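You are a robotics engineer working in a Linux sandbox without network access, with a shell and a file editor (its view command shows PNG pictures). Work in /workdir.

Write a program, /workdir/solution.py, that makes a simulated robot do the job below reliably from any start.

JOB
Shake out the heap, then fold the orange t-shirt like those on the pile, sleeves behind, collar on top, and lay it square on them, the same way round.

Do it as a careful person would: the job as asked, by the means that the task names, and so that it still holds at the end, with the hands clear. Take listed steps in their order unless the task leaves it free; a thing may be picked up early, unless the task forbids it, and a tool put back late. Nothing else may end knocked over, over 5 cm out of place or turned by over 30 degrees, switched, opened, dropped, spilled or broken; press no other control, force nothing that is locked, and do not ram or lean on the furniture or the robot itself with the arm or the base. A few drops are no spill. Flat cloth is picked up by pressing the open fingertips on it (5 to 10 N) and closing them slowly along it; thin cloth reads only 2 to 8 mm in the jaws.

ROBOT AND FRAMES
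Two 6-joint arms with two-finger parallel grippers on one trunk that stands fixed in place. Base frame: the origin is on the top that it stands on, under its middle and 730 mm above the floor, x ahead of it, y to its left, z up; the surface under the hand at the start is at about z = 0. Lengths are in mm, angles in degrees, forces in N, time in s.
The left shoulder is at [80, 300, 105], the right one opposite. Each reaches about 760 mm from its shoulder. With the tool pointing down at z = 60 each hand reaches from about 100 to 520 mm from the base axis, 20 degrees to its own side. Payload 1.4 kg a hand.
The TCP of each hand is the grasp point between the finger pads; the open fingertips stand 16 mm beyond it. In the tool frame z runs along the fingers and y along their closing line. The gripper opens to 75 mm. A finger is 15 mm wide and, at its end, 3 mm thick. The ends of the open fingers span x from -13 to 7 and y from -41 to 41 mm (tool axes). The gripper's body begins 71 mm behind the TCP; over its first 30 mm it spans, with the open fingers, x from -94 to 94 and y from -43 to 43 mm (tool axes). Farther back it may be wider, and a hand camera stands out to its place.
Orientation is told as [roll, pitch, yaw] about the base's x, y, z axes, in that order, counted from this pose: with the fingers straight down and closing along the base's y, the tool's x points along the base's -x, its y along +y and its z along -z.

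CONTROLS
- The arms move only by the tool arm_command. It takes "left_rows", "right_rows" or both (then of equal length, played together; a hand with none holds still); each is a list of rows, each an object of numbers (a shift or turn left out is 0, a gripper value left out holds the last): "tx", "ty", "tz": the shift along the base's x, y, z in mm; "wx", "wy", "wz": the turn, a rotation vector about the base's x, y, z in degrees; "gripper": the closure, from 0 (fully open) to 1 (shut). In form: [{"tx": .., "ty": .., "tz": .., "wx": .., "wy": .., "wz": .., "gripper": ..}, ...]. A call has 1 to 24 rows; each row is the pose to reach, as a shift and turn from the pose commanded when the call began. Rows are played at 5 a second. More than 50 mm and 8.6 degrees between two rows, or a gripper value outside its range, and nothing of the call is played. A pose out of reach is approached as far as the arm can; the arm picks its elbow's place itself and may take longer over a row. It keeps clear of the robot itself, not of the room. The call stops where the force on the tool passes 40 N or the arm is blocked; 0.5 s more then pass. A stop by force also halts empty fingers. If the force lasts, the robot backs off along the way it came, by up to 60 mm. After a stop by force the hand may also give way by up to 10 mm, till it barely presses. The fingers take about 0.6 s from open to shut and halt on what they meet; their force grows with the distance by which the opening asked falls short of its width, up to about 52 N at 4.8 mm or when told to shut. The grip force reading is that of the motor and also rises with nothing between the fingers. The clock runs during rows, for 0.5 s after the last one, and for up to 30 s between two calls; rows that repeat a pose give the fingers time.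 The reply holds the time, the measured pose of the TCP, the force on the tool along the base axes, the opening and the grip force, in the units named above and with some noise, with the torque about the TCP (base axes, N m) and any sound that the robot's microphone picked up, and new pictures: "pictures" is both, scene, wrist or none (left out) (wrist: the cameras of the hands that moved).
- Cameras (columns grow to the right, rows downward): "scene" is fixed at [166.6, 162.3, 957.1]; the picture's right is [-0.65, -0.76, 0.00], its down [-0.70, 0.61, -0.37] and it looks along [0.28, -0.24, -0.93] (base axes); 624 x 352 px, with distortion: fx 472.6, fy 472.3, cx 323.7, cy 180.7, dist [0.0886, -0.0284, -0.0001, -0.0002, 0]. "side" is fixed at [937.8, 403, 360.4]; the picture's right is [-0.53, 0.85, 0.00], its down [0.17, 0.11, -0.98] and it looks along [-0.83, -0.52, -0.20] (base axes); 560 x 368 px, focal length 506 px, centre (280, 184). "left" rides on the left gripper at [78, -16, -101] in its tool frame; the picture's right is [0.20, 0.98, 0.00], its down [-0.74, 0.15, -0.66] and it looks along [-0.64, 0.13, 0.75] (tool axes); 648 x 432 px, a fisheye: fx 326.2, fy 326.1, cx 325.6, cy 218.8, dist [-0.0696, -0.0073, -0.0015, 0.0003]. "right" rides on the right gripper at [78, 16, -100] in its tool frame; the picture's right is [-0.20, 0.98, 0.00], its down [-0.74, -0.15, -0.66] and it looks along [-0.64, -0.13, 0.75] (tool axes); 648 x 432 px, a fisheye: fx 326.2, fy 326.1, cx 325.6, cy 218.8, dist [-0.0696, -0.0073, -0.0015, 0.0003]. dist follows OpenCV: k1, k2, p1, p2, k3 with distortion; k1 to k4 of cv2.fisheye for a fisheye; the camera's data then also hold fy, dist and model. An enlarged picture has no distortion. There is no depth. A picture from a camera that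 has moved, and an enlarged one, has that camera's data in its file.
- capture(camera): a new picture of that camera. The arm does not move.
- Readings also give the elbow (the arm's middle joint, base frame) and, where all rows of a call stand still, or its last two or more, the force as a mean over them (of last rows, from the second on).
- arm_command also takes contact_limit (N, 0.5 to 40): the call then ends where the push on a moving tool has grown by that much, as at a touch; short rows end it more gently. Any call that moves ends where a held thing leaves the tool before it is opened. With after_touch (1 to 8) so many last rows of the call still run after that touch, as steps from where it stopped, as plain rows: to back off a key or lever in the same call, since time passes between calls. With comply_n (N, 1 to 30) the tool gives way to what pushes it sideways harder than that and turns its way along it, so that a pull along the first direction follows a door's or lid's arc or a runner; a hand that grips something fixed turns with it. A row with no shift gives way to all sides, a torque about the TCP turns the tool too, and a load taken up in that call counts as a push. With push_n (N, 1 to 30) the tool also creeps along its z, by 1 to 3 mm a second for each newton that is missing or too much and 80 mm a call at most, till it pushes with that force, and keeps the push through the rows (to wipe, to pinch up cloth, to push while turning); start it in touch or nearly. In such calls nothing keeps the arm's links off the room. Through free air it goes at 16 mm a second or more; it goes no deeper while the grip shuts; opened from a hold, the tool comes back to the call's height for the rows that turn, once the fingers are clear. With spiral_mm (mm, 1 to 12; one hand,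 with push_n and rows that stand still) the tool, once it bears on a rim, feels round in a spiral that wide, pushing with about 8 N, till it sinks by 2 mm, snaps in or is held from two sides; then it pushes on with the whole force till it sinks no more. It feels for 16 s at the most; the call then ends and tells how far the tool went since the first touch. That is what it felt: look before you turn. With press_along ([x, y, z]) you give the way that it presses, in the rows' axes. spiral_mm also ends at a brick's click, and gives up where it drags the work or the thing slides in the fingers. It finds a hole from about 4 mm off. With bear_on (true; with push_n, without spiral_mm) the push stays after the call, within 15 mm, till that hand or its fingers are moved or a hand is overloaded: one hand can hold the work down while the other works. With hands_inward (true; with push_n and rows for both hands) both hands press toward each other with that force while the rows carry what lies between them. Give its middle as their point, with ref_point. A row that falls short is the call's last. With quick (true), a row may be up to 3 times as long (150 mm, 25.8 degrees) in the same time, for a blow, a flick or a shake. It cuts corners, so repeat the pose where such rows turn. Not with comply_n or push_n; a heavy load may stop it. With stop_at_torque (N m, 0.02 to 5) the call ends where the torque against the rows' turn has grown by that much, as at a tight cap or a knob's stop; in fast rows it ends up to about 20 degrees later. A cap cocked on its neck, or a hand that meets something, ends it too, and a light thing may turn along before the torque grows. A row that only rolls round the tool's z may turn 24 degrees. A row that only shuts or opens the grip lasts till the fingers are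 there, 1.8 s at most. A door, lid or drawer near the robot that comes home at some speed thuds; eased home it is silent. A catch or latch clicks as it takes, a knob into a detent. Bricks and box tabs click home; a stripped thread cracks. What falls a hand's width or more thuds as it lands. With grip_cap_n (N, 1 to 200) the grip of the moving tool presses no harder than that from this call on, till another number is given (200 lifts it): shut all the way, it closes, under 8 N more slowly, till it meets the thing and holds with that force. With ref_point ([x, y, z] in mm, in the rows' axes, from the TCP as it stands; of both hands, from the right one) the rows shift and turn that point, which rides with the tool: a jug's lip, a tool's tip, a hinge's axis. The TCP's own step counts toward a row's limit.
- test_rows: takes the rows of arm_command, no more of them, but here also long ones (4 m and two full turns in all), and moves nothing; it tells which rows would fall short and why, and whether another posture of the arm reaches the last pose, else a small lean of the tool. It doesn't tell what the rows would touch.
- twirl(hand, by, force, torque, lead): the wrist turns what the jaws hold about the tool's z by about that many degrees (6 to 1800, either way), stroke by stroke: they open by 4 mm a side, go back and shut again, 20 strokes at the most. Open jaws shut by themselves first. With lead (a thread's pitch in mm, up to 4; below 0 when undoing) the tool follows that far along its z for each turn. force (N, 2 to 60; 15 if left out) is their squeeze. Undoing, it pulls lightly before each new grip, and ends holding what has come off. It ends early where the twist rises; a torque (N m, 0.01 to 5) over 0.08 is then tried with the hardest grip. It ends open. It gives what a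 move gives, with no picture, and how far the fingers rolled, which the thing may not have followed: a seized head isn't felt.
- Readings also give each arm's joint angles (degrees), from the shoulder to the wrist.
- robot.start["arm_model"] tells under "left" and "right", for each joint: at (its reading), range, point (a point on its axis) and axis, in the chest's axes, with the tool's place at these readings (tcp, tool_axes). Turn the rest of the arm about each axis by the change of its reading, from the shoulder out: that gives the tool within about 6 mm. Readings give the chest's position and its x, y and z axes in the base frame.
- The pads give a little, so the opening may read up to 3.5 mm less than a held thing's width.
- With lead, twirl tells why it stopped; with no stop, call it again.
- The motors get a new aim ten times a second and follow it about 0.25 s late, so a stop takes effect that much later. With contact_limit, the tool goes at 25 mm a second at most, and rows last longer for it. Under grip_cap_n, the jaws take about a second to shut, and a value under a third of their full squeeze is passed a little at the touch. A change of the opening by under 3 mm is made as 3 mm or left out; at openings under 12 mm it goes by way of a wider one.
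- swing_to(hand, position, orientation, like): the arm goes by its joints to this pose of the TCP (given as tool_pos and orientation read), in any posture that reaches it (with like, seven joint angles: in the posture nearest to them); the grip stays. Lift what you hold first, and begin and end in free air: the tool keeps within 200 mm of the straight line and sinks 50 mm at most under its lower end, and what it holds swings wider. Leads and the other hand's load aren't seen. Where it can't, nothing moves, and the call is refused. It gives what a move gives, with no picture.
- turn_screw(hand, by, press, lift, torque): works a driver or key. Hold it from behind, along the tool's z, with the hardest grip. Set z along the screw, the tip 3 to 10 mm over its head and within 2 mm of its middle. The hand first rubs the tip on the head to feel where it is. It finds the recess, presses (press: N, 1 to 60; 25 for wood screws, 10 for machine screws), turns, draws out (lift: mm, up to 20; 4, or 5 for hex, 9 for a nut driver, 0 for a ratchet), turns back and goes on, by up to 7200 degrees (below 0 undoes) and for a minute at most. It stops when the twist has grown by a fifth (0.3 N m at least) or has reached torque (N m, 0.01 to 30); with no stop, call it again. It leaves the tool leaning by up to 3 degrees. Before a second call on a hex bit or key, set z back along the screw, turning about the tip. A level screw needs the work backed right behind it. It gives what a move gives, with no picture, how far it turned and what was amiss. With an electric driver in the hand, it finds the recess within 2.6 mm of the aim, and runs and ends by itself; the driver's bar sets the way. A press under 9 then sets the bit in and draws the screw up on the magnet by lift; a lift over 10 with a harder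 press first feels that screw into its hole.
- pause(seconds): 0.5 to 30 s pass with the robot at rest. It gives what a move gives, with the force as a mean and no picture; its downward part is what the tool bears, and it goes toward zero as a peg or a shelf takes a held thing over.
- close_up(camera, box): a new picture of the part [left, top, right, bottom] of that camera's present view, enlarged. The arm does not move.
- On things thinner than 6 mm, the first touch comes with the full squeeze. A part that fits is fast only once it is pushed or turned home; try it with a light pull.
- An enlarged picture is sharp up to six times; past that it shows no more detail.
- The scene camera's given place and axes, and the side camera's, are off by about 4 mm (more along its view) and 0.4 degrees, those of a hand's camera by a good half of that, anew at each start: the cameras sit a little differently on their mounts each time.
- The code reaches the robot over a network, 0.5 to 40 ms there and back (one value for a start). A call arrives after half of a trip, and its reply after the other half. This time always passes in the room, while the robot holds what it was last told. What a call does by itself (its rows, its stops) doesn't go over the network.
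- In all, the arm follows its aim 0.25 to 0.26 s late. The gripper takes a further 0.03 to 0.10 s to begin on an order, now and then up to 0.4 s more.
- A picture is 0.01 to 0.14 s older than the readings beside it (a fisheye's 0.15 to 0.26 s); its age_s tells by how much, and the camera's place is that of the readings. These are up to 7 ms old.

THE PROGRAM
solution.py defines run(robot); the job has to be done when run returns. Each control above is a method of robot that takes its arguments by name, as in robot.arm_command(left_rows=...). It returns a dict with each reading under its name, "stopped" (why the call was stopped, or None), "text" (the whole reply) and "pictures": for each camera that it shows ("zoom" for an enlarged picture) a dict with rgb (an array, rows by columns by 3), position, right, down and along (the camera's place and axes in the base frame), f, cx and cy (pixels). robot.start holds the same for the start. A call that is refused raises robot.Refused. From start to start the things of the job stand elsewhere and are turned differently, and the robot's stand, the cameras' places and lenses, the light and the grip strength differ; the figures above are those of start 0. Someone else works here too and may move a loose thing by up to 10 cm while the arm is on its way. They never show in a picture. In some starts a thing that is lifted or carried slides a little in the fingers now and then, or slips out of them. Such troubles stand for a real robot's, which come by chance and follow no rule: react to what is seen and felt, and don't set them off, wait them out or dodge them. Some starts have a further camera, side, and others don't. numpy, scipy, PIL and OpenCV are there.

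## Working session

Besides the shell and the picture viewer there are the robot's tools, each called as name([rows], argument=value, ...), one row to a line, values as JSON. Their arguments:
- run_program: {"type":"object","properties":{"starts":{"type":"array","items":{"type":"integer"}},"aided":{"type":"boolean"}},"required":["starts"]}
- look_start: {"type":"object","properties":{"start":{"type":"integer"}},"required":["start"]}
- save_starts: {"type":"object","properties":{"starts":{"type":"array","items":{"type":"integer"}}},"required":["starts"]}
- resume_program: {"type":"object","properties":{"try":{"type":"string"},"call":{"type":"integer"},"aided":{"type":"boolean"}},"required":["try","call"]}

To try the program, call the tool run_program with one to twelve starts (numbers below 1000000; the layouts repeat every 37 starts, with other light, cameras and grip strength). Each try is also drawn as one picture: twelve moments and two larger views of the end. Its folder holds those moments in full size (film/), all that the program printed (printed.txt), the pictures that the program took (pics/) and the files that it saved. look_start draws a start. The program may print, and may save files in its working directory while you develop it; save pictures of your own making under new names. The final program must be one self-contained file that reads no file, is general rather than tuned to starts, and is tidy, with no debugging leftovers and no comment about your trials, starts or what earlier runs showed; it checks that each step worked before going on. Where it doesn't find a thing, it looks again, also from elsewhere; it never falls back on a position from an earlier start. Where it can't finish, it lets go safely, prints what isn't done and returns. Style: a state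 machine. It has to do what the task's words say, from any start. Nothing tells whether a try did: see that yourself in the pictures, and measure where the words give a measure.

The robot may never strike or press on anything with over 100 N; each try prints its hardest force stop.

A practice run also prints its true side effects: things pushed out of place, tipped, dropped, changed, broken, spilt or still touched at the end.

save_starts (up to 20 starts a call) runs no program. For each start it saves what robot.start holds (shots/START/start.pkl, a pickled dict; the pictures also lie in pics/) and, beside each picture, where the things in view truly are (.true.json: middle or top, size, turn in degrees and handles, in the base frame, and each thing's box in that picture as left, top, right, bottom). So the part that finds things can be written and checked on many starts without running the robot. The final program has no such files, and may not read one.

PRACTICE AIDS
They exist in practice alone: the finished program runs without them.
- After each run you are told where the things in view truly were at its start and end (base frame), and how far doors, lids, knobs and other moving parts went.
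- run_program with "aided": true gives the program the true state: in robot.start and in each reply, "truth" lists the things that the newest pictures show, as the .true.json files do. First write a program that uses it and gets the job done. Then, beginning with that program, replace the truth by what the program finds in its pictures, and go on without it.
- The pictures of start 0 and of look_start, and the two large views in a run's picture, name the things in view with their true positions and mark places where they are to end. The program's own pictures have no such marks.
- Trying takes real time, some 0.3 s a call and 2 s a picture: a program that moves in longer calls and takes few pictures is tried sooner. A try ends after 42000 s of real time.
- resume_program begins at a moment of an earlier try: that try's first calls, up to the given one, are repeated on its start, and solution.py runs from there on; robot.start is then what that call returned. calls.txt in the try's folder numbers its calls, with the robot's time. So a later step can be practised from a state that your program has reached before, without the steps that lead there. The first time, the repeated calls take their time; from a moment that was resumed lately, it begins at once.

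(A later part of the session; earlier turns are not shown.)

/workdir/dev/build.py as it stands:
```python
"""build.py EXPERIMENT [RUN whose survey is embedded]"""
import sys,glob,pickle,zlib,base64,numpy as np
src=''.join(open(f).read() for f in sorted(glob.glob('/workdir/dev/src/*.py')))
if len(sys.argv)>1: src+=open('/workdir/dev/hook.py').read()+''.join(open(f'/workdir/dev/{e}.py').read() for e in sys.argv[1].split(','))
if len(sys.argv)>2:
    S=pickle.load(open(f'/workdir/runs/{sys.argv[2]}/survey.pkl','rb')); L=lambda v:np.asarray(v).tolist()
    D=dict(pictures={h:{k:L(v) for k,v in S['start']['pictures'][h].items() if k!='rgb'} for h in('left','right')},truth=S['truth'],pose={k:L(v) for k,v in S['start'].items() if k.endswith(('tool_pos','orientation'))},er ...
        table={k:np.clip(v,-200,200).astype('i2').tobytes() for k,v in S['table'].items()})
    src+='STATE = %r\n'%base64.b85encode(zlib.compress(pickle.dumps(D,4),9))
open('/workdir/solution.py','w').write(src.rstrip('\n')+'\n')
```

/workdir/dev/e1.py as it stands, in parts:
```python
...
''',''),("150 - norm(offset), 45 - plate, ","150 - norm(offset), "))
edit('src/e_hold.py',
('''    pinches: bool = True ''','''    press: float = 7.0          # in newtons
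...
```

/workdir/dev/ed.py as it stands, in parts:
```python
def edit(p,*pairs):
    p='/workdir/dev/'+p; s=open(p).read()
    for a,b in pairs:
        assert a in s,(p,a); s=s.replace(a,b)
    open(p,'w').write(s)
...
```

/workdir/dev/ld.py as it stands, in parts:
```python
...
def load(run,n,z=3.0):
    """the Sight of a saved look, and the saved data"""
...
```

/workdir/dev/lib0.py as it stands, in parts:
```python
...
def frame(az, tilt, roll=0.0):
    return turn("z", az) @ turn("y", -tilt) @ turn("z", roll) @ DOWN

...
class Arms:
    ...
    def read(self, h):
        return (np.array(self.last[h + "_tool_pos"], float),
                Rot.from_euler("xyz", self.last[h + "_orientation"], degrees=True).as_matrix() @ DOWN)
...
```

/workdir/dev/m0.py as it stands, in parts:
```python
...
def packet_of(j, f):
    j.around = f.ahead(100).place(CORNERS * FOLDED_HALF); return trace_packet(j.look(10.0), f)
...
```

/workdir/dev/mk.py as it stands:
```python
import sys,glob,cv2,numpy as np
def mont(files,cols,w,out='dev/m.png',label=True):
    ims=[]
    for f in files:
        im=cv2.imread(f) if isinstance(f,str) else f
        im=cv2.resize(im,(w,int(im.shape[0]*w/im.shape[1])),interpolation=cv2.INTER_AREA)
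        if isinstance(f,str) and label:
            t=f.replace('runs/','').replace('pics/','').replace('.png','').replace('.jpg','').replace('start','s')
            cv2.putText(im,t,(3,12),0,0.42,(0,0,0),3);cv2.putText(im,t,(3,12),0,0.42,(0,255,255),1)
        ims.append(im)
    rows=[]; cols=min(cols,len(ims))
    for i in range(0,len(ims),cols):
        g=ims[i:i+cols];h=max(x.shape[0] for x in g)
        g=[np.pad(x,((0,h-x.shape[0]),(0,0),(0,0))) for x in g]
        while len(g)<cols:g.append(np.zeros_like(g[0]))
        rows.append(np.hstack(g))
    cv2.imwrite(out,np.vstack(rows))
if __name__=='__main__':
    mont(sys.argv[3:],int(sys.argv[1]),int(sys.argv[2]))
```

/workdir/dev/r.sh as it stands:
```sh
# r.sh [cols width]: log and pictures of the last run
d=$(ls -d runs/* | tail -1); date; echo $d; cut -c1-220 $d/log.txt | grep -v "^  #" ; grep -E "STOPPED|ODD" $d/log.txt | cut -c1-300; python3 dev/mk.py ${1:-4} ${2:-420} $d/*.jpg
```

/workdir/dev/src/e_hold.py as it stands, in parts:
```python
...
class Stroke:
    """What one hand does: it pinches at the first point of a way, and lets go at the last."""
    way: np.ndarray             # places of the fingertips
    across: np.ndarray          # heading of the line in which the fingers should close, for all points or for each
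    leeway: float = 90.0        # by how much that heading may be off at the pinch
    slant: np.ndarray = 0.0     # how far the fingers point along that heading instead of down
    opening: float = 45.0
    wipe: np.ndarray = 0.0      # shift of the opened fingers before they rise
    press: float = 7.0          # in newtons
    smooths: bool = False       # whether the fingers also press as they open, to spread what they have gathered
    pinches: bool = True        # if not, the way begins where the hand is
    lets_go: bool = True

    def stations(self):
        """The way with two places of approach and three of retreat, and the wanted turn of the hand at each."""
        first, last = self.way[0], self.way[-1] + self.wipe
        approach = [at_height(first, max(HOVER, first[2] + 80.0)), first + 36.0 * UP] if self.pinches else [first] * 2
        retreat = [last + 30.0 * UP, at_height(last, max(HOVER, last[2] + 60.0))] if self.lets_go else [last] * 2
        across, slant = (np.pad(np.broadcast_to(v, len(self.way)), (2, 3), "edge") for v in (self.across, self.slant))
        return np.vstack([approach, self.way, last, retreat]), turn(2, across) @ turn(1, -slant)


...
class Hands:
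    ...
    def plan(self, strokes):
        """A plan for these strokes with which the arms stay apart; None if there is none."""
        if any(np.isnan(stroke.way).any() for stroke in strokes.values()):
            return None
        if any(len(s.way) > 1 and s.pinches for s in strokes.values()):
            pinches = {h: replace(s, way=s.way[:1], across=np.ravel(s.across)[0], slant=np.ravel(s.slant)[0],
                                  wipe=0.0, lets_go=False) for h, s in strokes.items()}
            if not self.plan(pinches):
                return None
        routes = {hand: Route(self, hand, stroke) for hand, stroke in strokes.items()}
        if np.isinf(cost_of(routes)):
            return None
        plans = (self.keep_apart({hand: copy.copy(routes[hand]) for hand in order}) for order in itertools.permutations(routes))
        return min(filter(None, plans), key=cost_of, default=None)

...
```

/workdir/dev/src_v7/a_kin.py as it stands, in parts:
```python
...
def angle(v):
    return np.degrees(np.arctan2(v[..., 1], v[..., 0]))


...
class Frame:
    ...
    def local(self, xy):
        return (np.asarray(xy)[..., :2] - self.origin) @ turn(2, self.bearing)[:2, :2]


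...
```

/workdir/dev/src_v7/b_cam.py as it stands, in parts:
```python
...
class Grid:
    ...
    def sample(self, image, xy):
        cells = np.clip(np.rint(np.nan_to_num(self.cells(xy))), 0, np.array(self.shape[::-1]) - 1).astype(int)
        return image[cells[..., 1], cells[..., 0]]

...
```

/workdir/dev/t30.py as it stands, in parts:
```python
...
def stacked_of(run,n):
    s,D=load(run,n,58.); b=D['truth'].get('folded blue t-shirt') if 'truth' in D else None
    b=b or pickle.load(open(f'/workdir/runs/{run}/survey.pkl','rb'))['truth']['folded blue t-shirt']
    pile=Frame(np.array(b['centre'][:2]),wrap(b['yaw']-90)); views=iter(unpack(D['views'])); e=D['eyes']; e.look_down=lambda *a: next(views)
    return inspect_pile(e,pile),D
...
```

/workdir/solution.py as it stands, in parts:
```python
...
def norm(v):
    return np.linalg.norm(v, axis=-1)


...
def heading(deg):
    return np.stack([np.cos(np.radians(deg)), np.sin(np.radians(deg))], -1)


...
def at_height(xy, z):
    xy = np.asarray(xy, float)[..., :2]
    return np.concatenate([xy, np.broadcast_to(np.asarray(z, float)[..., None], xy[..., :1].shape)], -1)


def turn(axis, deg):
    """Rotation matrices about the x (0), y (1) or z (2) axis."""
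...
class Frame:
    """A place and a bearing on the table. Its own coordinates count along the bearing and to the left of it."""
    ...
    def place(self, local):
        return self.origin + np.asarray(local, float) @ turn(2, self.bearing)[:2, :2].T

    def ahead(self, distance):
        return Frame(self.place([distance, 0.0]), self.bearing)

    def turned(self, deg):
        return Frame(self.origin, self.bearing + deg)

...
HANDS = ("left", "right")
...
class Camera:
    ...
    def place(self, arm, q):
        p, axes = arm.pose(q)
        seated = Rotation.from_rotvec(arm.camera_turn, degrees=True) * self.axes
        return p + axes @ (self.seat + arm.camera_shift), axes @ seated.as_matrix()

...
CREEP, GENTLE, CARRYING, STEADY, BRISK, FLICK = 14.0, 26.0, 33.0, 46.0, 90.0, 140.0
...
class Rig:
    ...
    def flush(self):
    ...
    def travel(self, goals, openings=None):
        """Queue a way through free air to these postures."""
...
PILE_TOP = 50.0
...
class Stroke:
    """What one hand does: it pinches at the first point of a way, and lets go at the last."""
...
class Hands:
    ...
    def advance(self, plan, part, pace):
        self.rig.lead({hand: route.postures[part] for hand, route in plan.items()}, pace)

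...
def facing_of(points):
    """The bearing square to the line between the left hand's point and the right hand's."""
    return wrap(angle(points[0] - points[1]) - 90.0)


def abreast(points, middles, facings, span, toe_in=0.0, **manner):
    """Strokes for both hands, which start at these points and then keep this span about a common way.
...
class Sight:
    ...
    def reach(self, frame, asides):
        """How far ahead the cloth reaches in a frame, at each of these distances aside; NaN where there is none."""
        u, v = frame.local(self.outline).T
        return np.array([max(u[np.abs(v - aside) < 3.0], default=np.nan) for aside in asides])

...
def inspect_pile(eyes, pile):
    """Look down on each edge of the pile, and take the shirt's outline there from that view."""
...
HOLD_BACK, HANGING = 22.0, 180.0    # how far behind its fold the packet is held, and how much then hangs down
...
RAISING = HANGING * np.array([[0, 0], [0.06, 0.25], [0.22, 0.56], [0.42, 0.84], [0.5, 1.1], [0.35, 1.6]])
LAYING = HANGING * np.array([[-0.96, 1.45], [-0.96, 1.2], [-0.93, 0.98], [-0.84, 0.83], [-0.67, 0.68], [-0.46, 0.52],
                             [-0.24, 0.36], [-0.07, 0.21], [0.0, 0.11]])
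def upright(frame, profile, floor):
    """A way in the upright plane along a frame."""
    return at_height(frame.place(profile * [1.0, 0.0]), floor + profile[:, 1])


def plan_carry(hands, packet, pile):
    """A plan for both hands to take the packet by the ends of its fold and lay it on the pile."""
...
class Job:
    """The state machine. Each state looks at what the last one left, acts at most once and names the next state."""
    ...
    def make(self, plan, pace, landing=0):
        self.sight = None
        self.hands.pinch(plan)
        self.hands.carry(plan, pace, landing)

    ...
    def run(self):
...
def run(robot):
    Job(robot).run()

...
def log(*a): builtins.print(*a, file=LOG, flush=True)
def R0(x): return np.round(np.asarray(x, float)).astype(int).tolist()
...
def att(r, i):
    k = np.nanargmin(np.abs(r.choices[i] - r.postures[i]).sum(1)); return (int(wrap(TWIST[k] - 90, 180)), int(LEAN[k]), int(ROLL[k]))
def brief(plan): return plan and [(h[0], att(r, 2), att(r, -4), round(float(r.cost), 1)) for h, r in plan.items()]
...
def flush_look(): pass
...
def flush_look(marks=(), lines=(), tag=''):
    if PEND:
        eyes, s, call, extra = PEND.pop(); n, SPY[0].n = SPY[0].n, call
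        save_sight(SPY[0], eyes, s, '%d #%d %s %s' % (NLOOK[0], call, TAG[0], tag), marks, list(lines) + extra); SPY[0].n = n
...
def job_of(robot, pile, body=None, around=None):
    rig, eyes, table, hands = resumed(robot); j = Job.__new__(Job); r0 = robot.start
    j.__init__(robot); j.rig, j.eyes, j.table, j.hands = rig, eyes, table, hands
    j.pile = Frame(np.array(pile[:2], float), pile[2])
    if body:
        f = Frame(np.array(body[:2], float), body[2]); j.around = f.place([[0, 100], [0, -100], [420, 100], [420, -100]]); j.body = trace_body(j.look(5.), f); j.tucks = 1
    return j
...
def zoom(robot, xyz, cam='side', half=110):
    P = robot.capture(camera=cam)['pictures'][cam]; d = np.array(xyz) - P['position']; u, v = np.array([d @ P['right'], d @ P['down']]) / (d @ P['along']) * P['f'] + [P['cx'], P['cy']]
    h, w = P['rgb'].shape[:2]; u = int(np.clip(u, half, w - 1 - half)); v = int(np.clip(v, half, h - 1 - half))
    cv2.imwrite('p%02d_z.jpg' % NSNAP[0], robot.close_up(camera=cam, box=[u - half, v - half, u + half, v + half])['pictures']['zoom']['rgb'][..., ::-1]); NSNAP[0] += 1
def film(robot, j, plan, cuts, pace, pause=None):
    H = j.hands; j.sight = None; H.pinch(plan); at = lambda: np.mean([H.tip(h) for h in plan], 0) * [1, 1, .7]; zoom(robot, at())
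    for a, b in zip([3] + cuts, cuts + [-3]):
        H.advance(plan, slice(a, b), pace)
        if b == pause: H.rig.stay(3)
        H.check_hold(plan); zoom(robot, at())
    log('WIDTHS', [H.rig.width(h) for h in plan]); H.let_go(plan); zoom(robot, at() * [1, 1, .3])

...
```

View /workdir/dev/m.png

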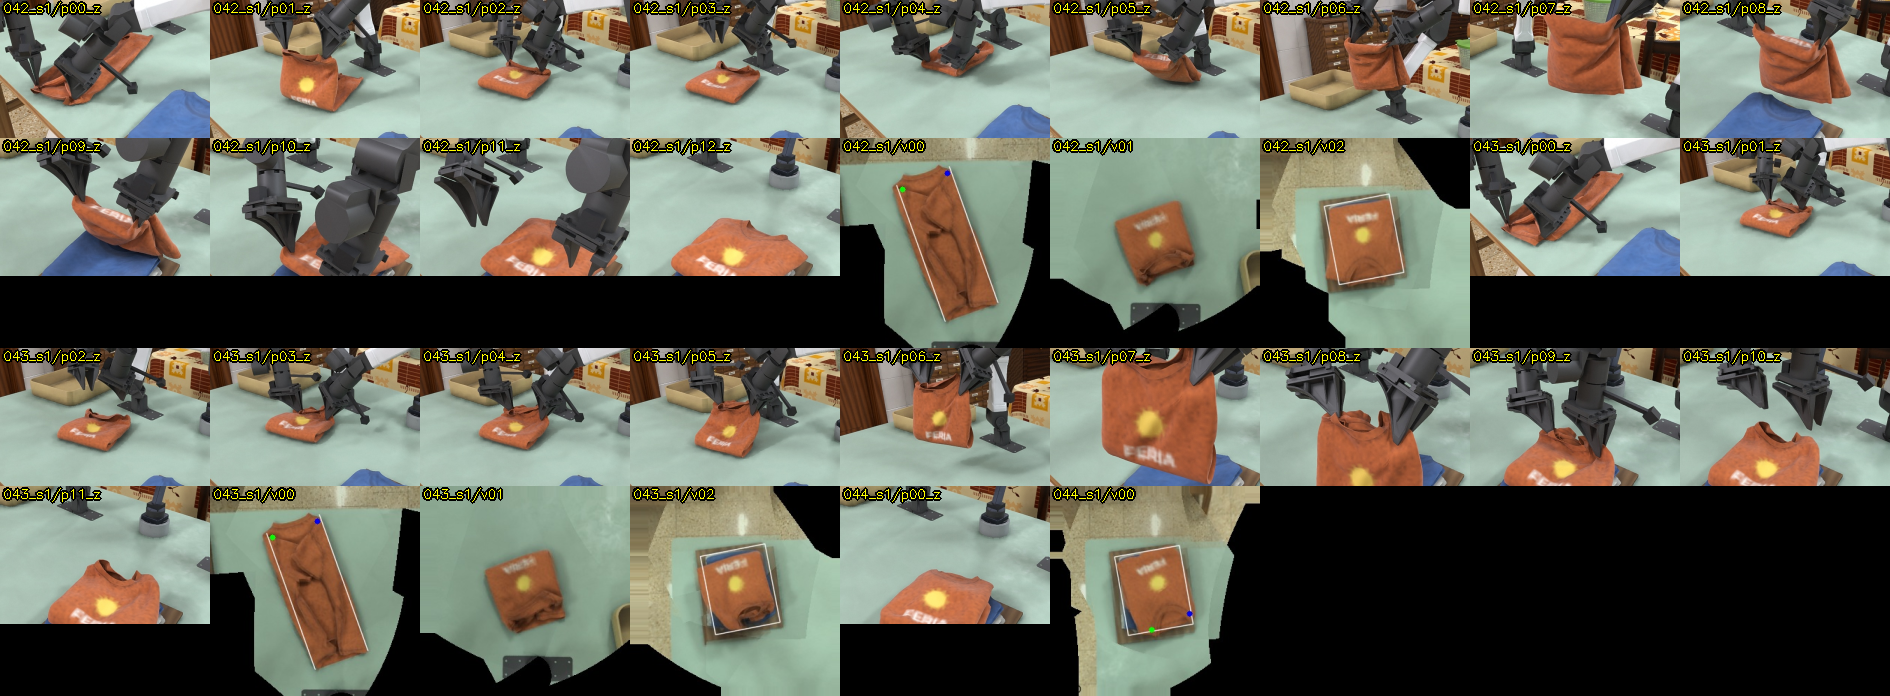

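```bash
cd /workdir; cat >> dev/m0.py <<'E'
def widths(k):
    f = k.pile; us = np.array([80, 40, 0, -40, -70]); log('NOTE sides', R0(k.sight.reach(f.turned(90), -us)), R0(k.sight.reach(f.turned(-90), us)))
def pat(robot, j, k, u, prof, opening=50., slant=0., across=0.):
    H = j.hands; strokes = {}
    for hand, side in zip(HANDS, (1, -1)):
        f = j.pile.ahead(u).turned(90. * side); edge = np.nanmax(k.sight.reach(f, [-30, 0, 30]))
        strokes[hand] = Stroke(upright(f, np.array([[edge + 22, prof[0][1]], *prof]), 0.), j.pile.bearing - side * across, 20., slant=slant, opening=opening, wipe=at_height(25 * heading(f.bearing), 0.))
    plan = H.plan(strokes); log('PAT', brief(plan)); flush_look()
    H.rig.travel({h: r.postures[0] for h, r in plan.items()}, dict.fromkeys(HANDS, opening)); H.advance(plan, slice(1, 3), GENTLE); H.advance(plan, slice(3, -3), CREEP); H.rig.flush()
    zoom(robot, at_height(j.pile.origin, 60.)); H.advance(plan, slice(-3, None), GENTLE)
def check(robot, j):
    k = inspect_pile(j.eyes, j.pile); widths(k); zoom(robot, at_height(j.pile.origin, 60.)); return k
E
cat > dev/m2.py <<'E'

def main(robot):
    if robot.start['time_s'] < 1: return Job(robot).run()
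    j = job_of(robot, (474, 202, -23)); p = packet_of(j, Frame(np.array([345., -209.]), 213.2))
    j.make(plan_carry(j.hands, p, j.pile.ahead(20.)), CARRYING, 8); log('NOTE landed', robot.n)
    k = check(robot, j); pat(robot, j, k, -35., [[100, 28], [84, 32]])
    k = check(robot, j); pat(robot, j, k, -35., [[100, 35], [88, 50], [68, 52]])
    k = check(robot, j)
E
python3 dev/build.py m0,trace,gl,x1,m1,m2 045_start13; python3 -c "import ast;ast.parse(open('solution.py').read())"
```

```text
(no output)
```

resume_program(try="047_start13", call=191, aided=true)

```text
start 13: the program ran to its end; ended at 371 s after 52 calls; force stops 0; side effects: none; picture: runs/049_start13/film.png
truly, at the start (base frame, mm): orange t-shirt middle [435.0, -253.0, 31.0], its own corners (two of the hem, then the upper outer ends) [[502.0, -254.0, 2.0], [447.0, -255.0, 2.0], [406.0, -156.0, 1.0], [487.0, -331.0, 1.0]], the middle of its top edge [333.0, -238.0, 2.0], 21% lying open; folded blue t-shirt middle [473.0, 203.0, 39.0], turned 66.0 degrees; folded white t-shirt middle [479.0, 206.0, 18.0], turned 63.0 degrees; linen board middle [476.0, 207.0, 4.0], turned 65.0 degrees; small wash basket middle [151.0, -614.0, 33.0], turned 93.0 degrees
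truly, at the end (base frame, mm): orange t-shirt middle [499.0, 192.0, 63.0], its own corners (two of the hem, then the upper outer ends) [[432.0, 185.0, 58.0], [452.0, 238.0, 54.0], [444.0, 225.0, 53.0], [509.0, 170.0, 54.0]], the middle of its top edge [366.0, 231.0, 51.0], 31% lying open; folded blue t-shirt middle [471.0, 191.0, 39.0], turned 72.0 degrees; folded white t-shirt middle [477.0, 202.0, 18.0], turned 67.0 degrees; linen board middle [476.0, 207.0, 4.0], turned 65.0 degrees; small wash basket middle [151.0, -614.0, 33.0], turned 93.0 degrees
```

```bash
cd /workdir; sh dev/r.sh 5 380
```

```text
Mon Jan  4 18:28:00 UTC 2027
runs/049_start13
PACKET [348, -213] 212.2 [237, 202] fill 0.90
LOOK 0 0 #8   call 8 area 43012 {'own_corners': [[233, -311, 3], [218, -264, 6], [263, -284, 15], [302, -257, 5]], 'neck': [151, -346, 2], 'top_z': 52, 'lies_open': 0.31}
PINCH [('l', (-15, 0, 0), (-15, -20, 15), 4.1), ('r', (0, 0, 0), (0, -20, 15), 3.9)]
NOTE landed 15
OVERHANG far,left,near,right [17, 24, 11, 9] b [1, 3, 4, 2] skew -3 fill 0.90 collar -4 5.7 flaw 1.33 True 94.0
LACKS [[0, 0], [0, -1], [-15, -18], [-20, 0]] ([[-37, -32, 60], [-38, 47, 56], [-39, 26, 53], [41, -10, 54]], [-115, 3])
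NOTE sides [110, 112, 115, 117, 118] [100, 102, 99, 102, 89]
PAT [('r', (0, -20, 0), (0, -30, 0), 2.8), ('l', (0, 0, 0), (0, 0, 0), 0.4)]
LOOK 1 1 #23   call 23 area 50888 {'own_corners': [[427, 187, 60], [457, 260, 56], [448, 241, 53], [508, 177, 54]], 'neck': [369, 250, 51], 'top_z': 94, 'lies_open': 0.34}
OVERHANG far,left,near,right [18, 15, 8, 11] b [1, 2, 4, 2] skew -2 fill 0.91 collar -3 5.9 flaw 1.03 True 93.0
LACKS [[0, 2], [0, 0], [-18, -10], [-17, 0]] ([[-34, -36, 57], [-37, 40, 55], [-37, 19, 53], [43, -14, 54]], [-114, -4])
NOTE sides [106, 107, 108, 107, 105] [102, 104, 99, 100, 88]
PAT [('l', (0, 0, 0), (0, 10, 0), 1.1), ('r', (0, -20, 0), (0, -30, 0), 3.1)]
LOOK 2 2 #36   call 36 area 49088 {'own_corners': [[429, 182, 57], [455, 253, 55], [447, 234, 53], [508, 172, 54]], 'neck': [368, 243, 51], 'top_z': 93, 'lies_open': 0.34}
OVERHANG far,left,near,right [17, 11, 6, 10] b [1, 3, 5, 5] skew -2 fill 0.86 collar 6 7.1 flaw 0.93 True 98.0
LACKS [[0, 2], [0, 0], [-5, -32], [-17, 0]] ([[-32, -32, 58], [-34, 25, 54], [-37, 9, 53], [45, -16, 54]], [-111, -16])
NOTE sides [104, 102, 98, 99, 101] [102, 100, 90, 87, 81]
LOOK 3 3 #50   call 50 area 45288 {'own_corners': [[432, 185, 58], [452, 238, 54], [444, 225, 53], [509, 170, 54]], 'neck': [366, 231, 51], 'top_z': 98, 'lies_open': 0.31}
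```

View /workdir/dev/m.png

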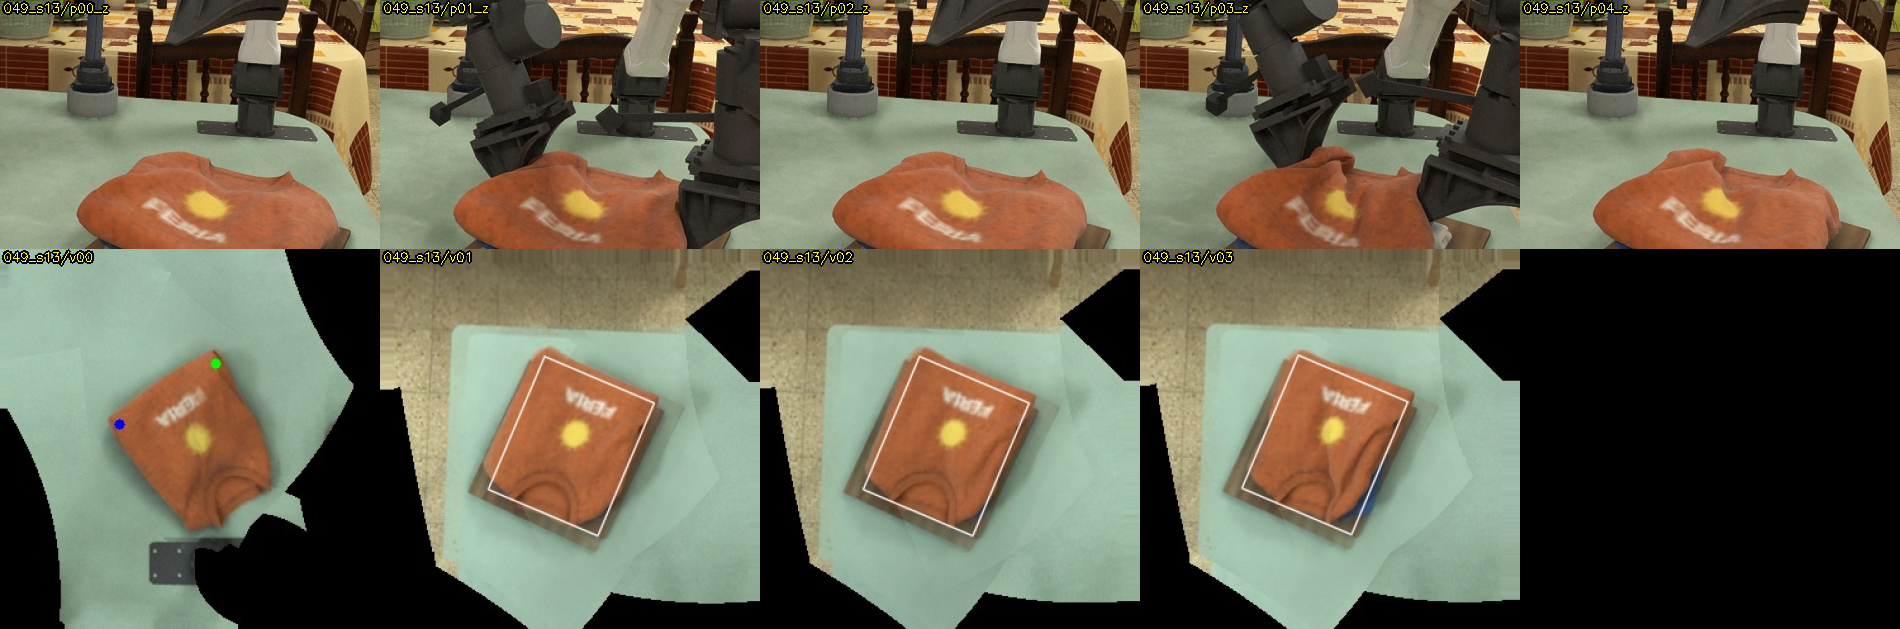

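```bash
cd /workdir; for r in runs/045_start{2,7,8,13,15,18} runs/046_start13 runs/047_start13; do echo == $r; grep -E "^BODY|^PACKET|^OVERH" $r/log.txt | grep -B1 -A1 PACKET | head -3 | cut -c1-150; done; python3 dev/mk.py 8 235 runs/046_start13/*.jpg runs/047_start13/*.jpg
```

```text
== runs/045_start2
BODY [168, -266] 20 len 410 k 3.4 [75, 86, 95, 96, 96, 92, 84] [76, 84, 89, 95, 96, 92, 81]
PACKET [329, -206] 201.3 [185, 198] fill 0.92
OVERHANG far,left,near,right [0, 25, 22, 12] b [1, 3, 6, 4] skew -1 fill 0.87 collar 10 4.6 flaw 1.50 True 92.0
== runs/045_start7
BODY [140, -267] 14 len 413 k 5.5 [74, 81, 88, 95, 96, 89, 81] [74, 85, 100, 91, 86, 80, 72]
PACKET [324, -225] 189.8 [195, 204] fill 0.82
OVERHANG far,left,near,right [0, 13, 17, 19] b [7, 1, 5, 3] skew 1 fill 0.88 collar -7 5.8 flaw 1.28 True 90.0
== runs/045_start8
BODY [164, -308] 18 len 417 k 3.0 [74, 82, 89, 93, 91, 88, 82] [72, 85, 93, 97, 96, 92, 85]
PACKET [332, -253] 199.6 [228, 204] fill 0.88
OVERHANG far,left,near,right [0, 21, 13, 10] b [1, 3, 7, 3] skew -1 fill 0.90 collar 18 4.3 flaw 1.25 True 94.0
== runs/045_start13
BODY [222, -304] 33 len 390 k 3.3 [78, 82, 85, 89, 90, 96, 88] [79, 82, 89, 92, 96, 96, 95]
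PACKET [361, -222] 216.8 [182, 206] fill 0.92
OVERHANG far,left,near,right [-1, 24, 23, 46] b [3, 4, 3, 9] skew -2 fill 0.80 collar 13 6.3 flaw 2.80 False 92.0
== runs/045_start15
BODY [149, -231] 10 len 418 k 3.4 [78, 87, 93, 97, 101, 101, 94] [76, 83, 94, 101, 97, 92, 81]
PACKET [344, -191] 186.2 [192, 197] fill 0.90
OVERHANG far,left,near,right [-8, 26, 20, 12] b [9, 4, 11, 2] skew 0 fill 0.84 collar -30 4.2 flaw 1.53 True 88.0
== runs/045_start18
BODY [137, -204] 7 len 405 k 2.6 [74, 82, 91, 97, 100, 103, 103] [71, 85, 89, 93, 89, 82, 77]
PACKET [322, -193] 181.0 [190, 204] fill 0.91
OVERHANG far,left,near,right [-5, 29, 23, 27] b [6, 2, 4, 6] skew 1 fill 0.85 collar 21 4.8 flaw 2.24 False 91.0
== runs/046_start13
BODY [224, -304] 33 len 391 k 5.2 [64, 71, 75, 76, 80, 83, 77] [64, 72, 77, 80, 80, 76, 77]
PACKET [361, -204] 217.8 [174, 179] fill 0.68
OVERHANG far,left,near,right [11, 15, -1, 18] b [4, 2, 2, 3] skew 2 fill 0.83 collar -4 7.5 flaw 1.32 True 105.0
== runs/047_start13
BODY [209, -303] 32 len 402 k 3.9 [85, 91, 93, 95, 91, 89, 81] [86, 93, 99, 98, 91, 77, 80]
PACKET [345, -209] 213.2 [237, 209] fill 0.88
```

View /workdir/dev/m.png

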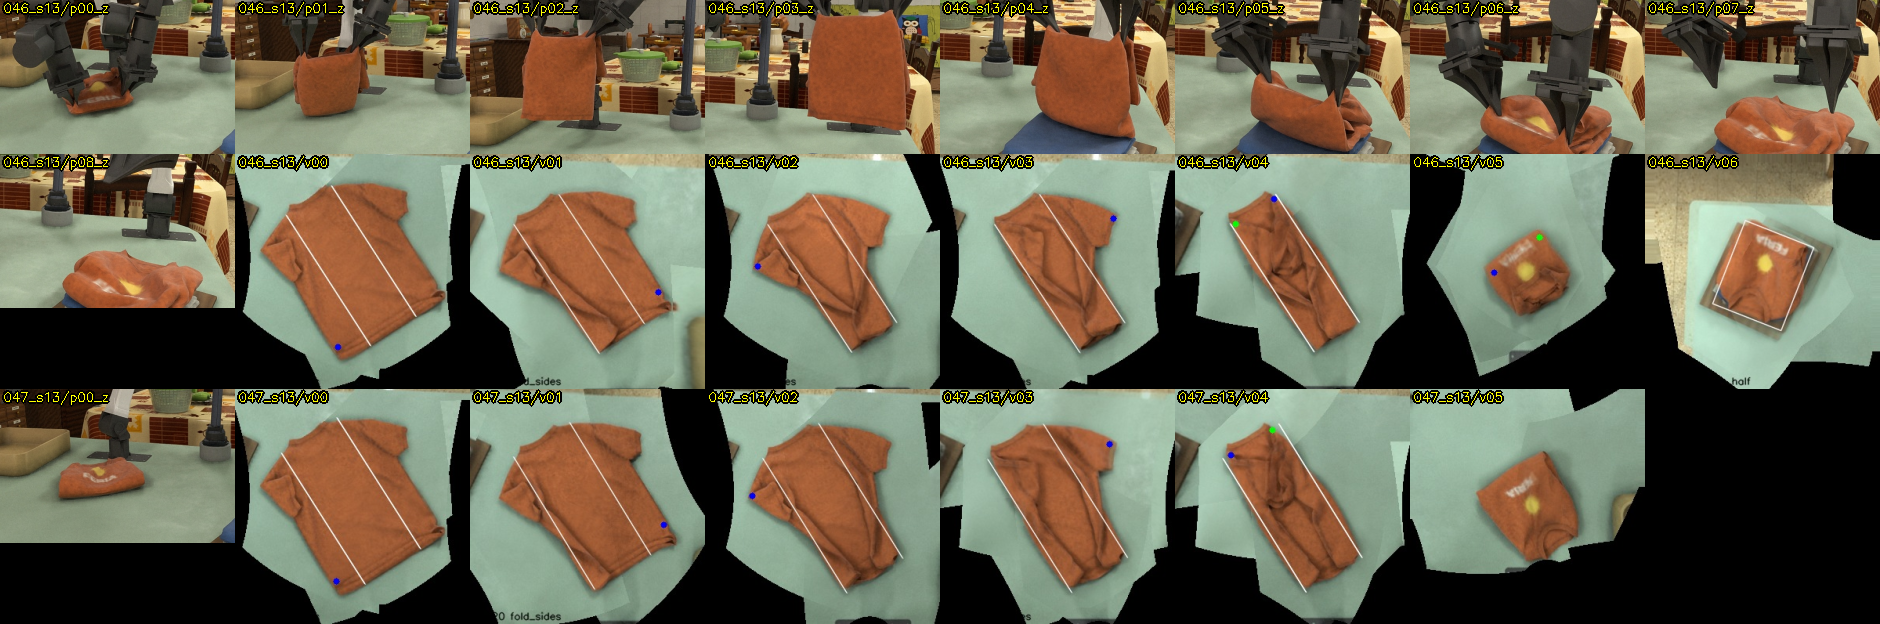

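```bash
cd /workdir; cat dev/hook.py | cut -c1-260; python3 - <<'E'
import pickle,glob
for f in ['runs/049_start13/look01.pkl','runs/049_start13/look03.pkl']:
    D=pickle.load(open(f,'rb')); print({k:v for k,v in D['truth'].items() if 'shirt' in k})
E
```

```text
# ======== DEV HOOKS
import builtins, pickle, time, traceback, os
LOG = open('log.txt', 'w')
np.set_printoptions(precision=1, suppress=True, linewidth=220, legacy='1.25')
def log(*a): builtins.print(*a, file=LOG, flush=True)
def R0(x): return np.round(np.asarray(x, float)).astype(int).tolist()
class Spy:
    def __init__(s, robot):
        s.r = robot; s.start = robot.start; s.Refused = robot.Refused; s.n = 0; s.t = robot.start['time_s']; s.t0 = time.time(); s.truth = {}; s.note(robot.start)
    def note(s, r):
        for t in r.get('truth', []) or []: s.truth[t['name']] = t
    def __getattr__(s, name):
        def call(**kw):
            if time.time() - s.t0 > CAP + 400: raise Halt('hard cap')
            r = getattr(s.r, name)(**kw); s.n += 1; s.note(r)
            if name == 'arm_command':
                odd = [l for l in r['text'].split('\n') if not l.startswith(('left_', 'right_', 'chest', 'time_s')) and 'joints allow' not in l and 'stops so far' not in l]
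                log('  #%d t=%.1f (+%.1f, %d rows, real %.0f)' % (s.n, r['time_s'], r['time_s'] - s.t, len(kw.get('left_rows') or kw.get('right_rows')), time.time() - s.t0),
                    *['%s %s F%s w%.1f' % (h[0], R0(r[h + '_tool_pos']), R0(r[h + '_contact_force']), r[h + '_width']) for h in HANDS], ('STOPPED %s' % r['stopped']) if r['stopped'] else '', ('ODD %s' % odd) if odd else '')
            s.t = r.get('time_s', s.t)
            return r
        return call
def pack(views): return [(v.hand, cv2.imencode('.jpg', v.rgb[..., ::-1], [1, 97, cv2.IMWRITE_JPEG_SAMPLING_FACTOR, cv2.IMWRITE_JPEG_SAMPLING_FACTOR_444])[1], v.joints) for v in views]
def top(im): return np.ascontiguousarray(np.swapaxes(im, 0, 1)[::-1, ::-1, ::-1]).clip(0, 255).astype('u1')
def errors_of(rig): return {h: a.errors for h, a in rig.arms.items()}
NLOOK = [0]
def save_sight(robot, eyes, sight, tag='', marks=(), lines=()):
    n = NLOOK[0]; NLOOK[0] += 1; t = robot.truth.get('orange t-shirt')
    log('LOOK', n, tag, 'call', robot.n, 'area %.0f' % sight.area, t and {k: R0(t[k]) if k != 'lies_open' else t[k] for k in ('own_corners', 'neck', 'top_z', 'lies_open') if k in t})
    pickle.dump(dict(views=pack(sight.mosaic.views), outline=sight.outline, truth=dict(robot.truth), errors=errors_of(eyes.rig), colour=eyes.table_colour, tag=tag, call=robot.n), open('look%02d.pkl' % n, 'wb'))
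    im = (np.exp(sight.mosaic.tint) * [140, 168, 146] * sight.mosaic.seen[..., None]).clip(0, 255).astype('u1')
    for l in lines: cv2.polylines(im, [(sight.grid.cells(l) * 8).astype('i4')], False, (255, 255, 255), 1, 16, 3)
    for i, m in enumerate(marks): cv2.circle(im, tuple(sight.grid.cells(m).astype(int).tolist()), 4, ((0, 0, 255), (0, 255, 0), (0, 0, 0))[min(i, 2)], -1)
    c = sight.grid.cells((sight.outline.min(0) + sight.outline.max(0)) / 2); im = top(cv2.getRectSubPix(im, (300, 300), tuple(np.round(c) + .5)))
    cv2.putText(im, tag, (3, 294), 0, 0.42, (0, 0, 0), 1, 16); cv2.imwrite('v%02d.jpg' % n, im, [1, 93])
def resumed(robot):
    import zlib, base64
    S = pickle.loads(zlib.decompress(base64.b85decode(STATE)))
    robot.start = dict(robot.start, pictures=S['pictures']); robot.truth = {**S['truth'], **robot.truth}
    rig = Rig(robot); rig.cameras = {h: Camera(dict(S['pose'], pictures=S['pictures']), h) for h in HANDS}; rig.arms = {h: Arm(h, np.array(e)) for h, e in S['errors'].items()}; eyes = Eyes(rig); eyes.table_colour = {h: np.array(c) for h, c in S['colour'].items
    rig.opening = {h: 0.0 if rig.width(h) < 15 else rig.width(h) for h in HANDS}
    table = Table(); table.__dict__.update({k: np.frombuffer(v, 'i2').reshape(table.grid.shape).astype(bool if k == 'bare' else float) for k, v in S['table'].items()})
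    return rig, eyes, table, Hands(rig, table)
NSNAP = [0]
def snap(robot, cams=('scene', 'side')):
    for c in cams:
        try: cv2.imwrite('p%02d_%s.jpg' % (NSNAP[0], c), robot.capture(camera=c)['pictures'][c]['rgb'][..., ::-1])
        except Exception: pass
    NSNAP[0] += 1
def att(r, i):
    k = np.nanargmin(np.abs(r.choices[i] - r.postures[i]).sum(1)); return (int(wrap(TWIST[k] - 90, 180)), int(LEAN[k]), int(ROLL[k]))
def brief(plan): return plan and [(h[0], att(r, 2), att(r, -4), round(float(r.cost), 1)) for h, r in plan.items()]
class Halt(Exception): pass
CAP = 600; SPY = [None]
def flush_look(): pass
def run(robot):
    SPY[0] = robot = Spy(robot)
    try: main(robot)
    except Halt as e: log('HALT', e)
    except Exception: log(traceback.format_exc())
    flush_look()
{'orange t-shirt': {'name': 'orange t-shirt', 'centre': [500.0, 199.0, 62.0], 'corners': [[344.0, 206.0, 59.0], [549.0, 66.0, 74.0], [627.0, 241.0, 66.0], [440.0, 339.0, 39.0]], 'top_z': 94.0, 'own_corners': [[427.0, 187.0, 60.0], [457.0, 260.0, 56.0], [448.0, 241.0, 53.0], [508.0, 177.0, 54.0]], 'lies_open': 0.34, 'neck': [369.0, 250.0, 51.0]}, 'folded blue t-shirt': {'name': 'folded blue t-shirt', 'centre': [473.0, 203.0, 39.0], 'size': [189.0, 229.0, 21.0], 'yaw': 66.0, 'tilt': 0, 'foot_top_z': [29.0, 50.0]}, 'folded white t-shirt': {'name': 'folded white t-shirt', 'centre': [479.0, 206.0, 18.0], 'size': [189.0, 229.0, 21.0], 'yaw': 63.0, 'tilt': 0, 'foot_top_z': [6.0, 30.0]}}
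{'orange t-shirt': {'name': 'orange t-shirt', 'centre': [499.0, 192.0, 63.0], 'corners': [[348.0, 196.0, 56.0], [553.0, 63.0, 76.0], [621.0, 245.0, 69.0], [431.0, 323.0, 43.0]], 'top_z': 98.0, 'own_corners': [[432.0, 185.0, 58.0], [452.0, 238.0, 54.0], [444.0, 225.0, 53.0], [509.0, 170.0, 54.0]], 'lies_open': 0.31, 'neck': [366.0, 231.0, 51.0]}, 'folded blue t-shirt': {'name': 'folded blue t-shirt', 'centre': [471.0, 191.0, 39.0], 'size': [189.0, 229.0, 21.0], 'yaw': 72.0, 'tilt': 0, 'foot_top_z': [29.0, 50.0]}, 'folded white t-shirt': {'name': 'folded white t-shirt', 'centre': [477.0, 202.0, 18.0], 'size': [189.0, 229.0, 21.0], 'yaw': 67.0, 'tilt': 0, 'foot_top_z': [6.0, 30.0]}}
```

```bash
cd /workdir; cat > dev/t35.py <<'E'
exec(open('/workdir/dev/t30.py').read().split("if __name__")[0])
A=[]
for f in sorted(glob.glob('/workdir/runs/045_*/log.txt')+glob.glob('/workdir/runs/037_*/log.txt')):
    run=f.split('/')[-2]; L=open(f).read().split('\n'); on=False
    for l in L:
        if l.startswith('OVERH'): on=True
        if on and l.startswith('LOOK'):
            on=False
            try: k,D=stacked_of(run,int(l.split()[1]))
            except Exception as e: continue
            T=D['truth']['orange t-shirt']; C=np.array(T['corners']); loc=k.pile.local(C); o=np.argsort(angle(loc)); C=C[o]; loc=loc[o]
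            d=k.sight.grid.sample(k.sight.depth,C); A.append(d); c=k.pile.local(k.sight.points.mean(0))
            print(run,l.split()[1],R0(loc),R0(d),R0(k.pile.local(T['centre'])-c),'area',int(k.sight.area/T['lies_open']/100),T['top_z'])
print(np.median(A,0),np.std(A,0))
E
python3 dev/t35.py | tail -32
```

```text
037_start8 13 [[-82, -108], [120, -70], [104, 85], [-100, 98]] [-1, 3, -2, 2] [14, 1] area 1483 91.0
037_start8 14 [[-89, -108], [109, -77], [100, 82], [-100, 98]] [-1, 3, -3, 3] [13, 1] area 1489 89.0
037_start8 15 [[-91, -98], [112, -77], [101, 82], [-88, 109]] [1, 2, -1, 3] [14, 1] area 1487 93.0
037_start8 16 [[-91, -108], [101, -81], [97, 77], [-88, 108]] [-5, 3, 2, 2] [14, -1] area 1474 97.0
037_start8 17 [[-86, -95], [111, -80], [110, 76], [-74, 115]] [-1, 2, -1, 3] [13, -1] area 1505 98.0
037_start8 18 [[-110, -85], [102, -83], [92, 78], [-88, 104]] [-2, 2, 3, 3] [15, -2] area 1482 104.0
037_start8 19 [[-111, -97], [97, -89], [97, 78], [-67, 114]] [2, 2, 1, 3] [17, -2] area 1500 109.0
037_start8 34 [[-80, -114], [117, -66], [87, 94], [-113, 79]] [-3, 3, 1, -1] [19, 5] area 1442 92.0
037_start8 35 [[-108, -90], [120, -70], [94, 91], [-90, 92]] [-1, 3, -1, -1] [16, 4] area 1460 89.0
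037_start9 9 [[-91, -103], [121, -78], [93, 86], [-116, 80]] [-3, 2, 1, 2] [13, -1] area 1468 87.0
037_start9 10 [[-92, -99], [118, -80], [98, 87], [-100, 83]] [-1, 2, 3, -1] [9, -3] area 1465 84.0
037_start9 25 [[-117, -51], [106, -70], [109, 89], [-95, 105]] [1, 6, 2, -3] [21, 1] area 1443 99.0
037_start9 26 [[-116, -63], [99, -73], [103, 89], [-101, 107]] [1, 3, 1, -5] [17, 1] area 1453 96.0
037_start9 27 [[-111, -72], [112, -60], [96, 94], [-101, 100]] [3, 1, 1, -5] [18, 0] area 1446 94.0
037_start9 28 [[-97, -76], [108, -79], [99, 94], [-102, 94]] [-1, 2, 1, -3] [17, -1] area 1461 92.0
045_start13 8 [[-91, -108], [103, -88], [107, 95], [-99, 108]] [-3, 2, -3, -1] [13, 2] area 1385 92.0
045_start13 9 [[-69, -108], [89, -85], [95, 96], [-98, 103]] [1, 3, -2, -1] [-4, 4] area 1417 104.0
045_start15 9 [[-92, -104], [103, -99], [76, 101], [-107, 114]] [1, -2, -5, 1] [9, 1] area 1428 88.0
045_start15 10 [[-83, -108], [97, -97], [71, 99], [-101, 115]] [-1, 1, -3, 3] [-2, 0] area 1388 94.0
045_start18 9 [[-95, -102], [108, -87], [93, 104], [-104, 107]] [-1, 1, 1, -1] [12, 1] area 1455 91.0
045_start18 10 [[-29, -132], [116, -81], [83, 107], [-84, 94]] [-1, 2, 1, 1] [5, 5] area 1452 109.0
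045_start2 12 [[-108, -97], [98, -89], [110, 90], [-97, 114]] [1, 3, 3, 2] [14, -1] area 1446 92.0
045_start2 13 [[-51, -125], [103, -92], [104, 90], [-82, 78]] [-1, 5, -1, -1] [-1, -2] area 1437 112.0
045_start6 11 [[-124, 0], [-55, -99], [112, 14], [72, 109]] [-1, 2, -3, -3] [12, 3] area 1347 111.0
045_start6 12 [[-101, -18], [-76, -118], [130, -78], [119, 8]] [-1, -10, 3, -2] [10, -3] area 1344 111.0
045_start6 13 [[-101, -18], [-76, -118], [130, -78], [119, 8]] [-1, -10, 3, -1] [11, -3] area 1348 111.0
045_start7 13 [[-80, -111], [109, -93], [87, 97], [-106, 98]] [-3, 1, 1, -1] [7, 3] area 1477 90.0
045_start7 14 [[-49, -114], [104, -96], [84, 116], [-87, 97]] [-2, -1, -1, -2] [3, 4] area 1460 113.0
045_start8 10 [[-101, -94], [103, -98], [108, 99], [-88, 110]] [1, 1, 2, 3] [12, -2] area 1491 94.0
045_start8 11 [[-96, -96], [107, -98], [113, 98], [-90, 100]] [1, -1, 1, 3] [12, -1] area 1505 95.0
045_start8 12 [[-46, -119], [119, -75], [87, 106], [-87, 79]] [-3, 2, 3, -1] [4, 3] area 1448 112.0
[-1.  1.  1. -1.] [1.9 3.4 2.6 2.7]
```

```bash
cd /workdir/dev; python3 - <<'E'
exec(open('ed.py').read())
edit('src/e_hold.py',
("    opening: float = 45.0\n","    bank: np.ndarray = 0.0      # and how far to the left of it\n    opening: float = 45.0\n"),
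("""        across, slant = (np.pad(np.broadcast_to(v, len(self.way)), (2, 3), "edge") for v in (self.across, self.slant))
        return np.vstack([approach, self.way, last, retreat]), turn(2, across) @ turn(1, -slant)
""","""        across, slant, bank = (np.pad(np.broadcast_to(angles, len(self.way)), (2, 3), "edge")
                               for angles in (self.across, self.slant, self.bank))
        return np.vstack([approach, self.way, last, retreat]), turn(2, across) @ turn(1, -slant) @ turn(0, bank)
"""))
E
cd ..; cat >> dev/m0.py <<'E'
def plan_carry2(hands, packet, pile, back=22., banks=(-20, 50, 50, -10), narrow=0., wipe=24., inset=12.):
    sides = [packet.frame.ahead(back).turned(deg) for deg in (-90.0, 90.0)]
    points = at_height([side.place([packet.sight.reach(side, [0.0])[0] - inset, 0.0]) for side in sides], 3.0)
    raised = upright(Frame(points.mean(0)[:2], packet.frame.bearing), RAISING, 3.0)
    for leeway, run in itertools.product((15.0, 45.0), HANGING - np.array([0.0, 35.0, 60.0])):
        laid = upright(pile.ahead(104.0 - back), np.maximum(LAYING, -run), PILE_TOP)
        way = np.vstack([raised, np.linspace(raised[-1], laid[0], 4)[1:-1], laid]); n = np.arange(len(way))
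        facings = np.interp(n, [5, 8], [facing_of(points), pile.bearing])
        strokes = abreast(points, way, facings, norm(points[0] - points[1]) - narrow, toe_in=90.0, slant=10.0, leeway=leeway, opening=50.0)
        for side, stroke in zip((1, -1), strokes.values()):
            stroke.wipe = at_height(-wipe * heading(stroke.across[-1]), 0.0); stroke.bank = side * np.interp(n, [0, 3, 11, 16], banks)
        if plan := hands.plan(strokes):
            log('ATT', [[att(r, i) for i in range(2, 19, 3)] for r in plan.values()]); return plan
E
cat > dev/m2.py <<'E'

def main(robot):
    if robot.start['time_s'] < 1: return Job(robot).run()
    j = job_of(robot, (474, 202, -23)); p = packet_of(j, Frame(np.array([345., -209.]), 213.2))
    film(robot, j, plan_carry2(j.hands, p, j.pile.ahead(20.)), [6, 8, 11, 14, 16], CARRYING, 11)
    k = check(robot, j)
E
python3 dev/build.py m0,trace,gl,x1,m1,m2 045_start13; python3 -c "import ast;ast.parse(open('solution.py').read())"
```

```text
(no output)
```

resume_program(try="047_start13", call=191, aided=true)

```text
start 13: the program ran to its end; ended at 305 s after 8 calls; force stops 0; side effects: none; picture: runs/050_start13/film.png
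truly, at the start (base frame, mm): orange t-shirt middle [435.0, -253.0, 31.0], its own corners (two of the hem, then the upper outer ends) [[502.0, -254.0, 2.0], [447.0, -255.0, 2.0], [406.0, -156.0, 1.0], [487.0, -331.0, 1.0]], the middle of its top edge [333.0, -238.0, 2.0], 21% lying open; folded blue t-shirt middle [473.0, 203.0, 39.0], turned 66.0 degrees; folded white t-shirt middle [479.0, 206.0, 18.0], turned 63.0 degrees; linen board middle [476.0, 207.0, 4.0], turned 65.0 degrees; small wash basket middle [151.0, -614.0, 33.0], turned 93.0 degrees
truly, at the end (base frame, mm): orange t-shirt middle [266.0, -266.0, 15.0], its own corners (two of the hem, then the upper outer ends) [[233.0, -311.0, 3.0], [218.0, -264.0, 6.0], [263.0, -284.0, 15.0], [302.0, -257.0, 5.0]], the middle of its top edge [151.0, -346.0, 2.0], 31% lying open
```

```bash
cd /workdir; sed -i 's/grep -v "^  #"/grep -Ev "^  #|^LOOK|^LACKS"/' dev/r.sh; sh dev/r.sh 5 340
```

```text
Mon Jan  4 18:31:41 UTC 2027
runs/050_start13
PACKET [347, -214] 212.3 [236, 202] fill 0.90
Traceback (most recent call last):
  File "solution.py", line 1780, in run
    try: main(robot)
         ~~~~^^^^^^^
  File "solution.py", line 1950, in main
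    film(robot, j, plan_carry2(j.hands, p, j.pile.ahead(20.)), [6, 8, 11, 14, 16], CARRYING, 11)
                   ~~~~~~~~~~~^^^^^^^^^^^^^^^^^^^^^^^^^^^^^^^
  File "solution.py", line 1849, in plan_carry2
    if plan := hands.plan(strokes):
               ~~~~~~~~~~^^^^^^^^^
  File "solution.py", line 790, in plan
    if not self.plan(pinches):
           ~~~~~~~~~^^^^^^^^^
  File "solution.py", line 792, in plan
    routes = {hand: Route(self, hand, stroke) for hand, stroke in strokes.items()}
                    ~~~~~^^^^^^^^^^^^^^^^^^^^
  File "solution.py", line 715, in __init__
    tips, turns = stroke.stations()
                  ~~~~~~~~~~~~~~~^^
  File "solution.py", line 705, in stations
    across, slant, bank = (np.pad(np.broadcast_to(angles, len(self.way)), (2, 3), "edge")
    ^^^^^^^^^^^^^^^^^^^
  File "solution.py", line 705, in <genexpr>
    across, slant, bank = (np.pad(np.broadcast_to(angles, len(self.way)), (2, 3), "edge")
                                  ~~~~~~~~~~~~~~~^^^^^^^^^^^^^^^^^^^^^^^
ValueError: operands could not be broadcast together with remapped shapes [original->remapped]: (17,)  and requested shape (1,)
```

View /workdir/dev/m.png

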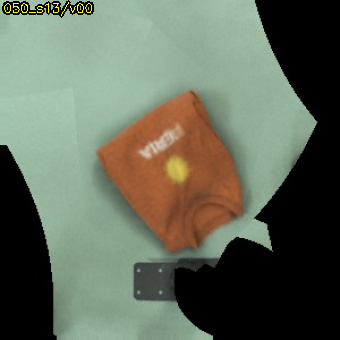

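```bash
cd /workdir/dev; python3 - <<'E'
exec(open('ed.py').read())
edit('src/e_hold.py',
("""            pinches = {h: replace(s, way=s.way[:1], across=np.ravel(s.across)[0], slant=np.ravel(s.slant)[0],
                                  wipe=0.0, lets_go=False) for h, s in strokes.items()}
            if not self.plan(pinches):
""","""            if not self.plan({hand: stroke.pinch_alone() for hand, stroke in strokes.items()}):
"""),
("    def stations(self):","""    def pinch_alone(self):
        angles = {name: np.ravel(getattr(self, name))[0] for name in ("across", "slant", "bank")}
        return replace(self, way=self.way[:1], wipe=0.0, lets_go=False, **angles)

    def stations(self):"""))
E
cd ..; python3 dev/build.py m0,trace,gl,x1,m1,m2 045_start13; python3 -c "import ast;ast.parse(open('solution.py').read())"
```

```text
(no output)
```

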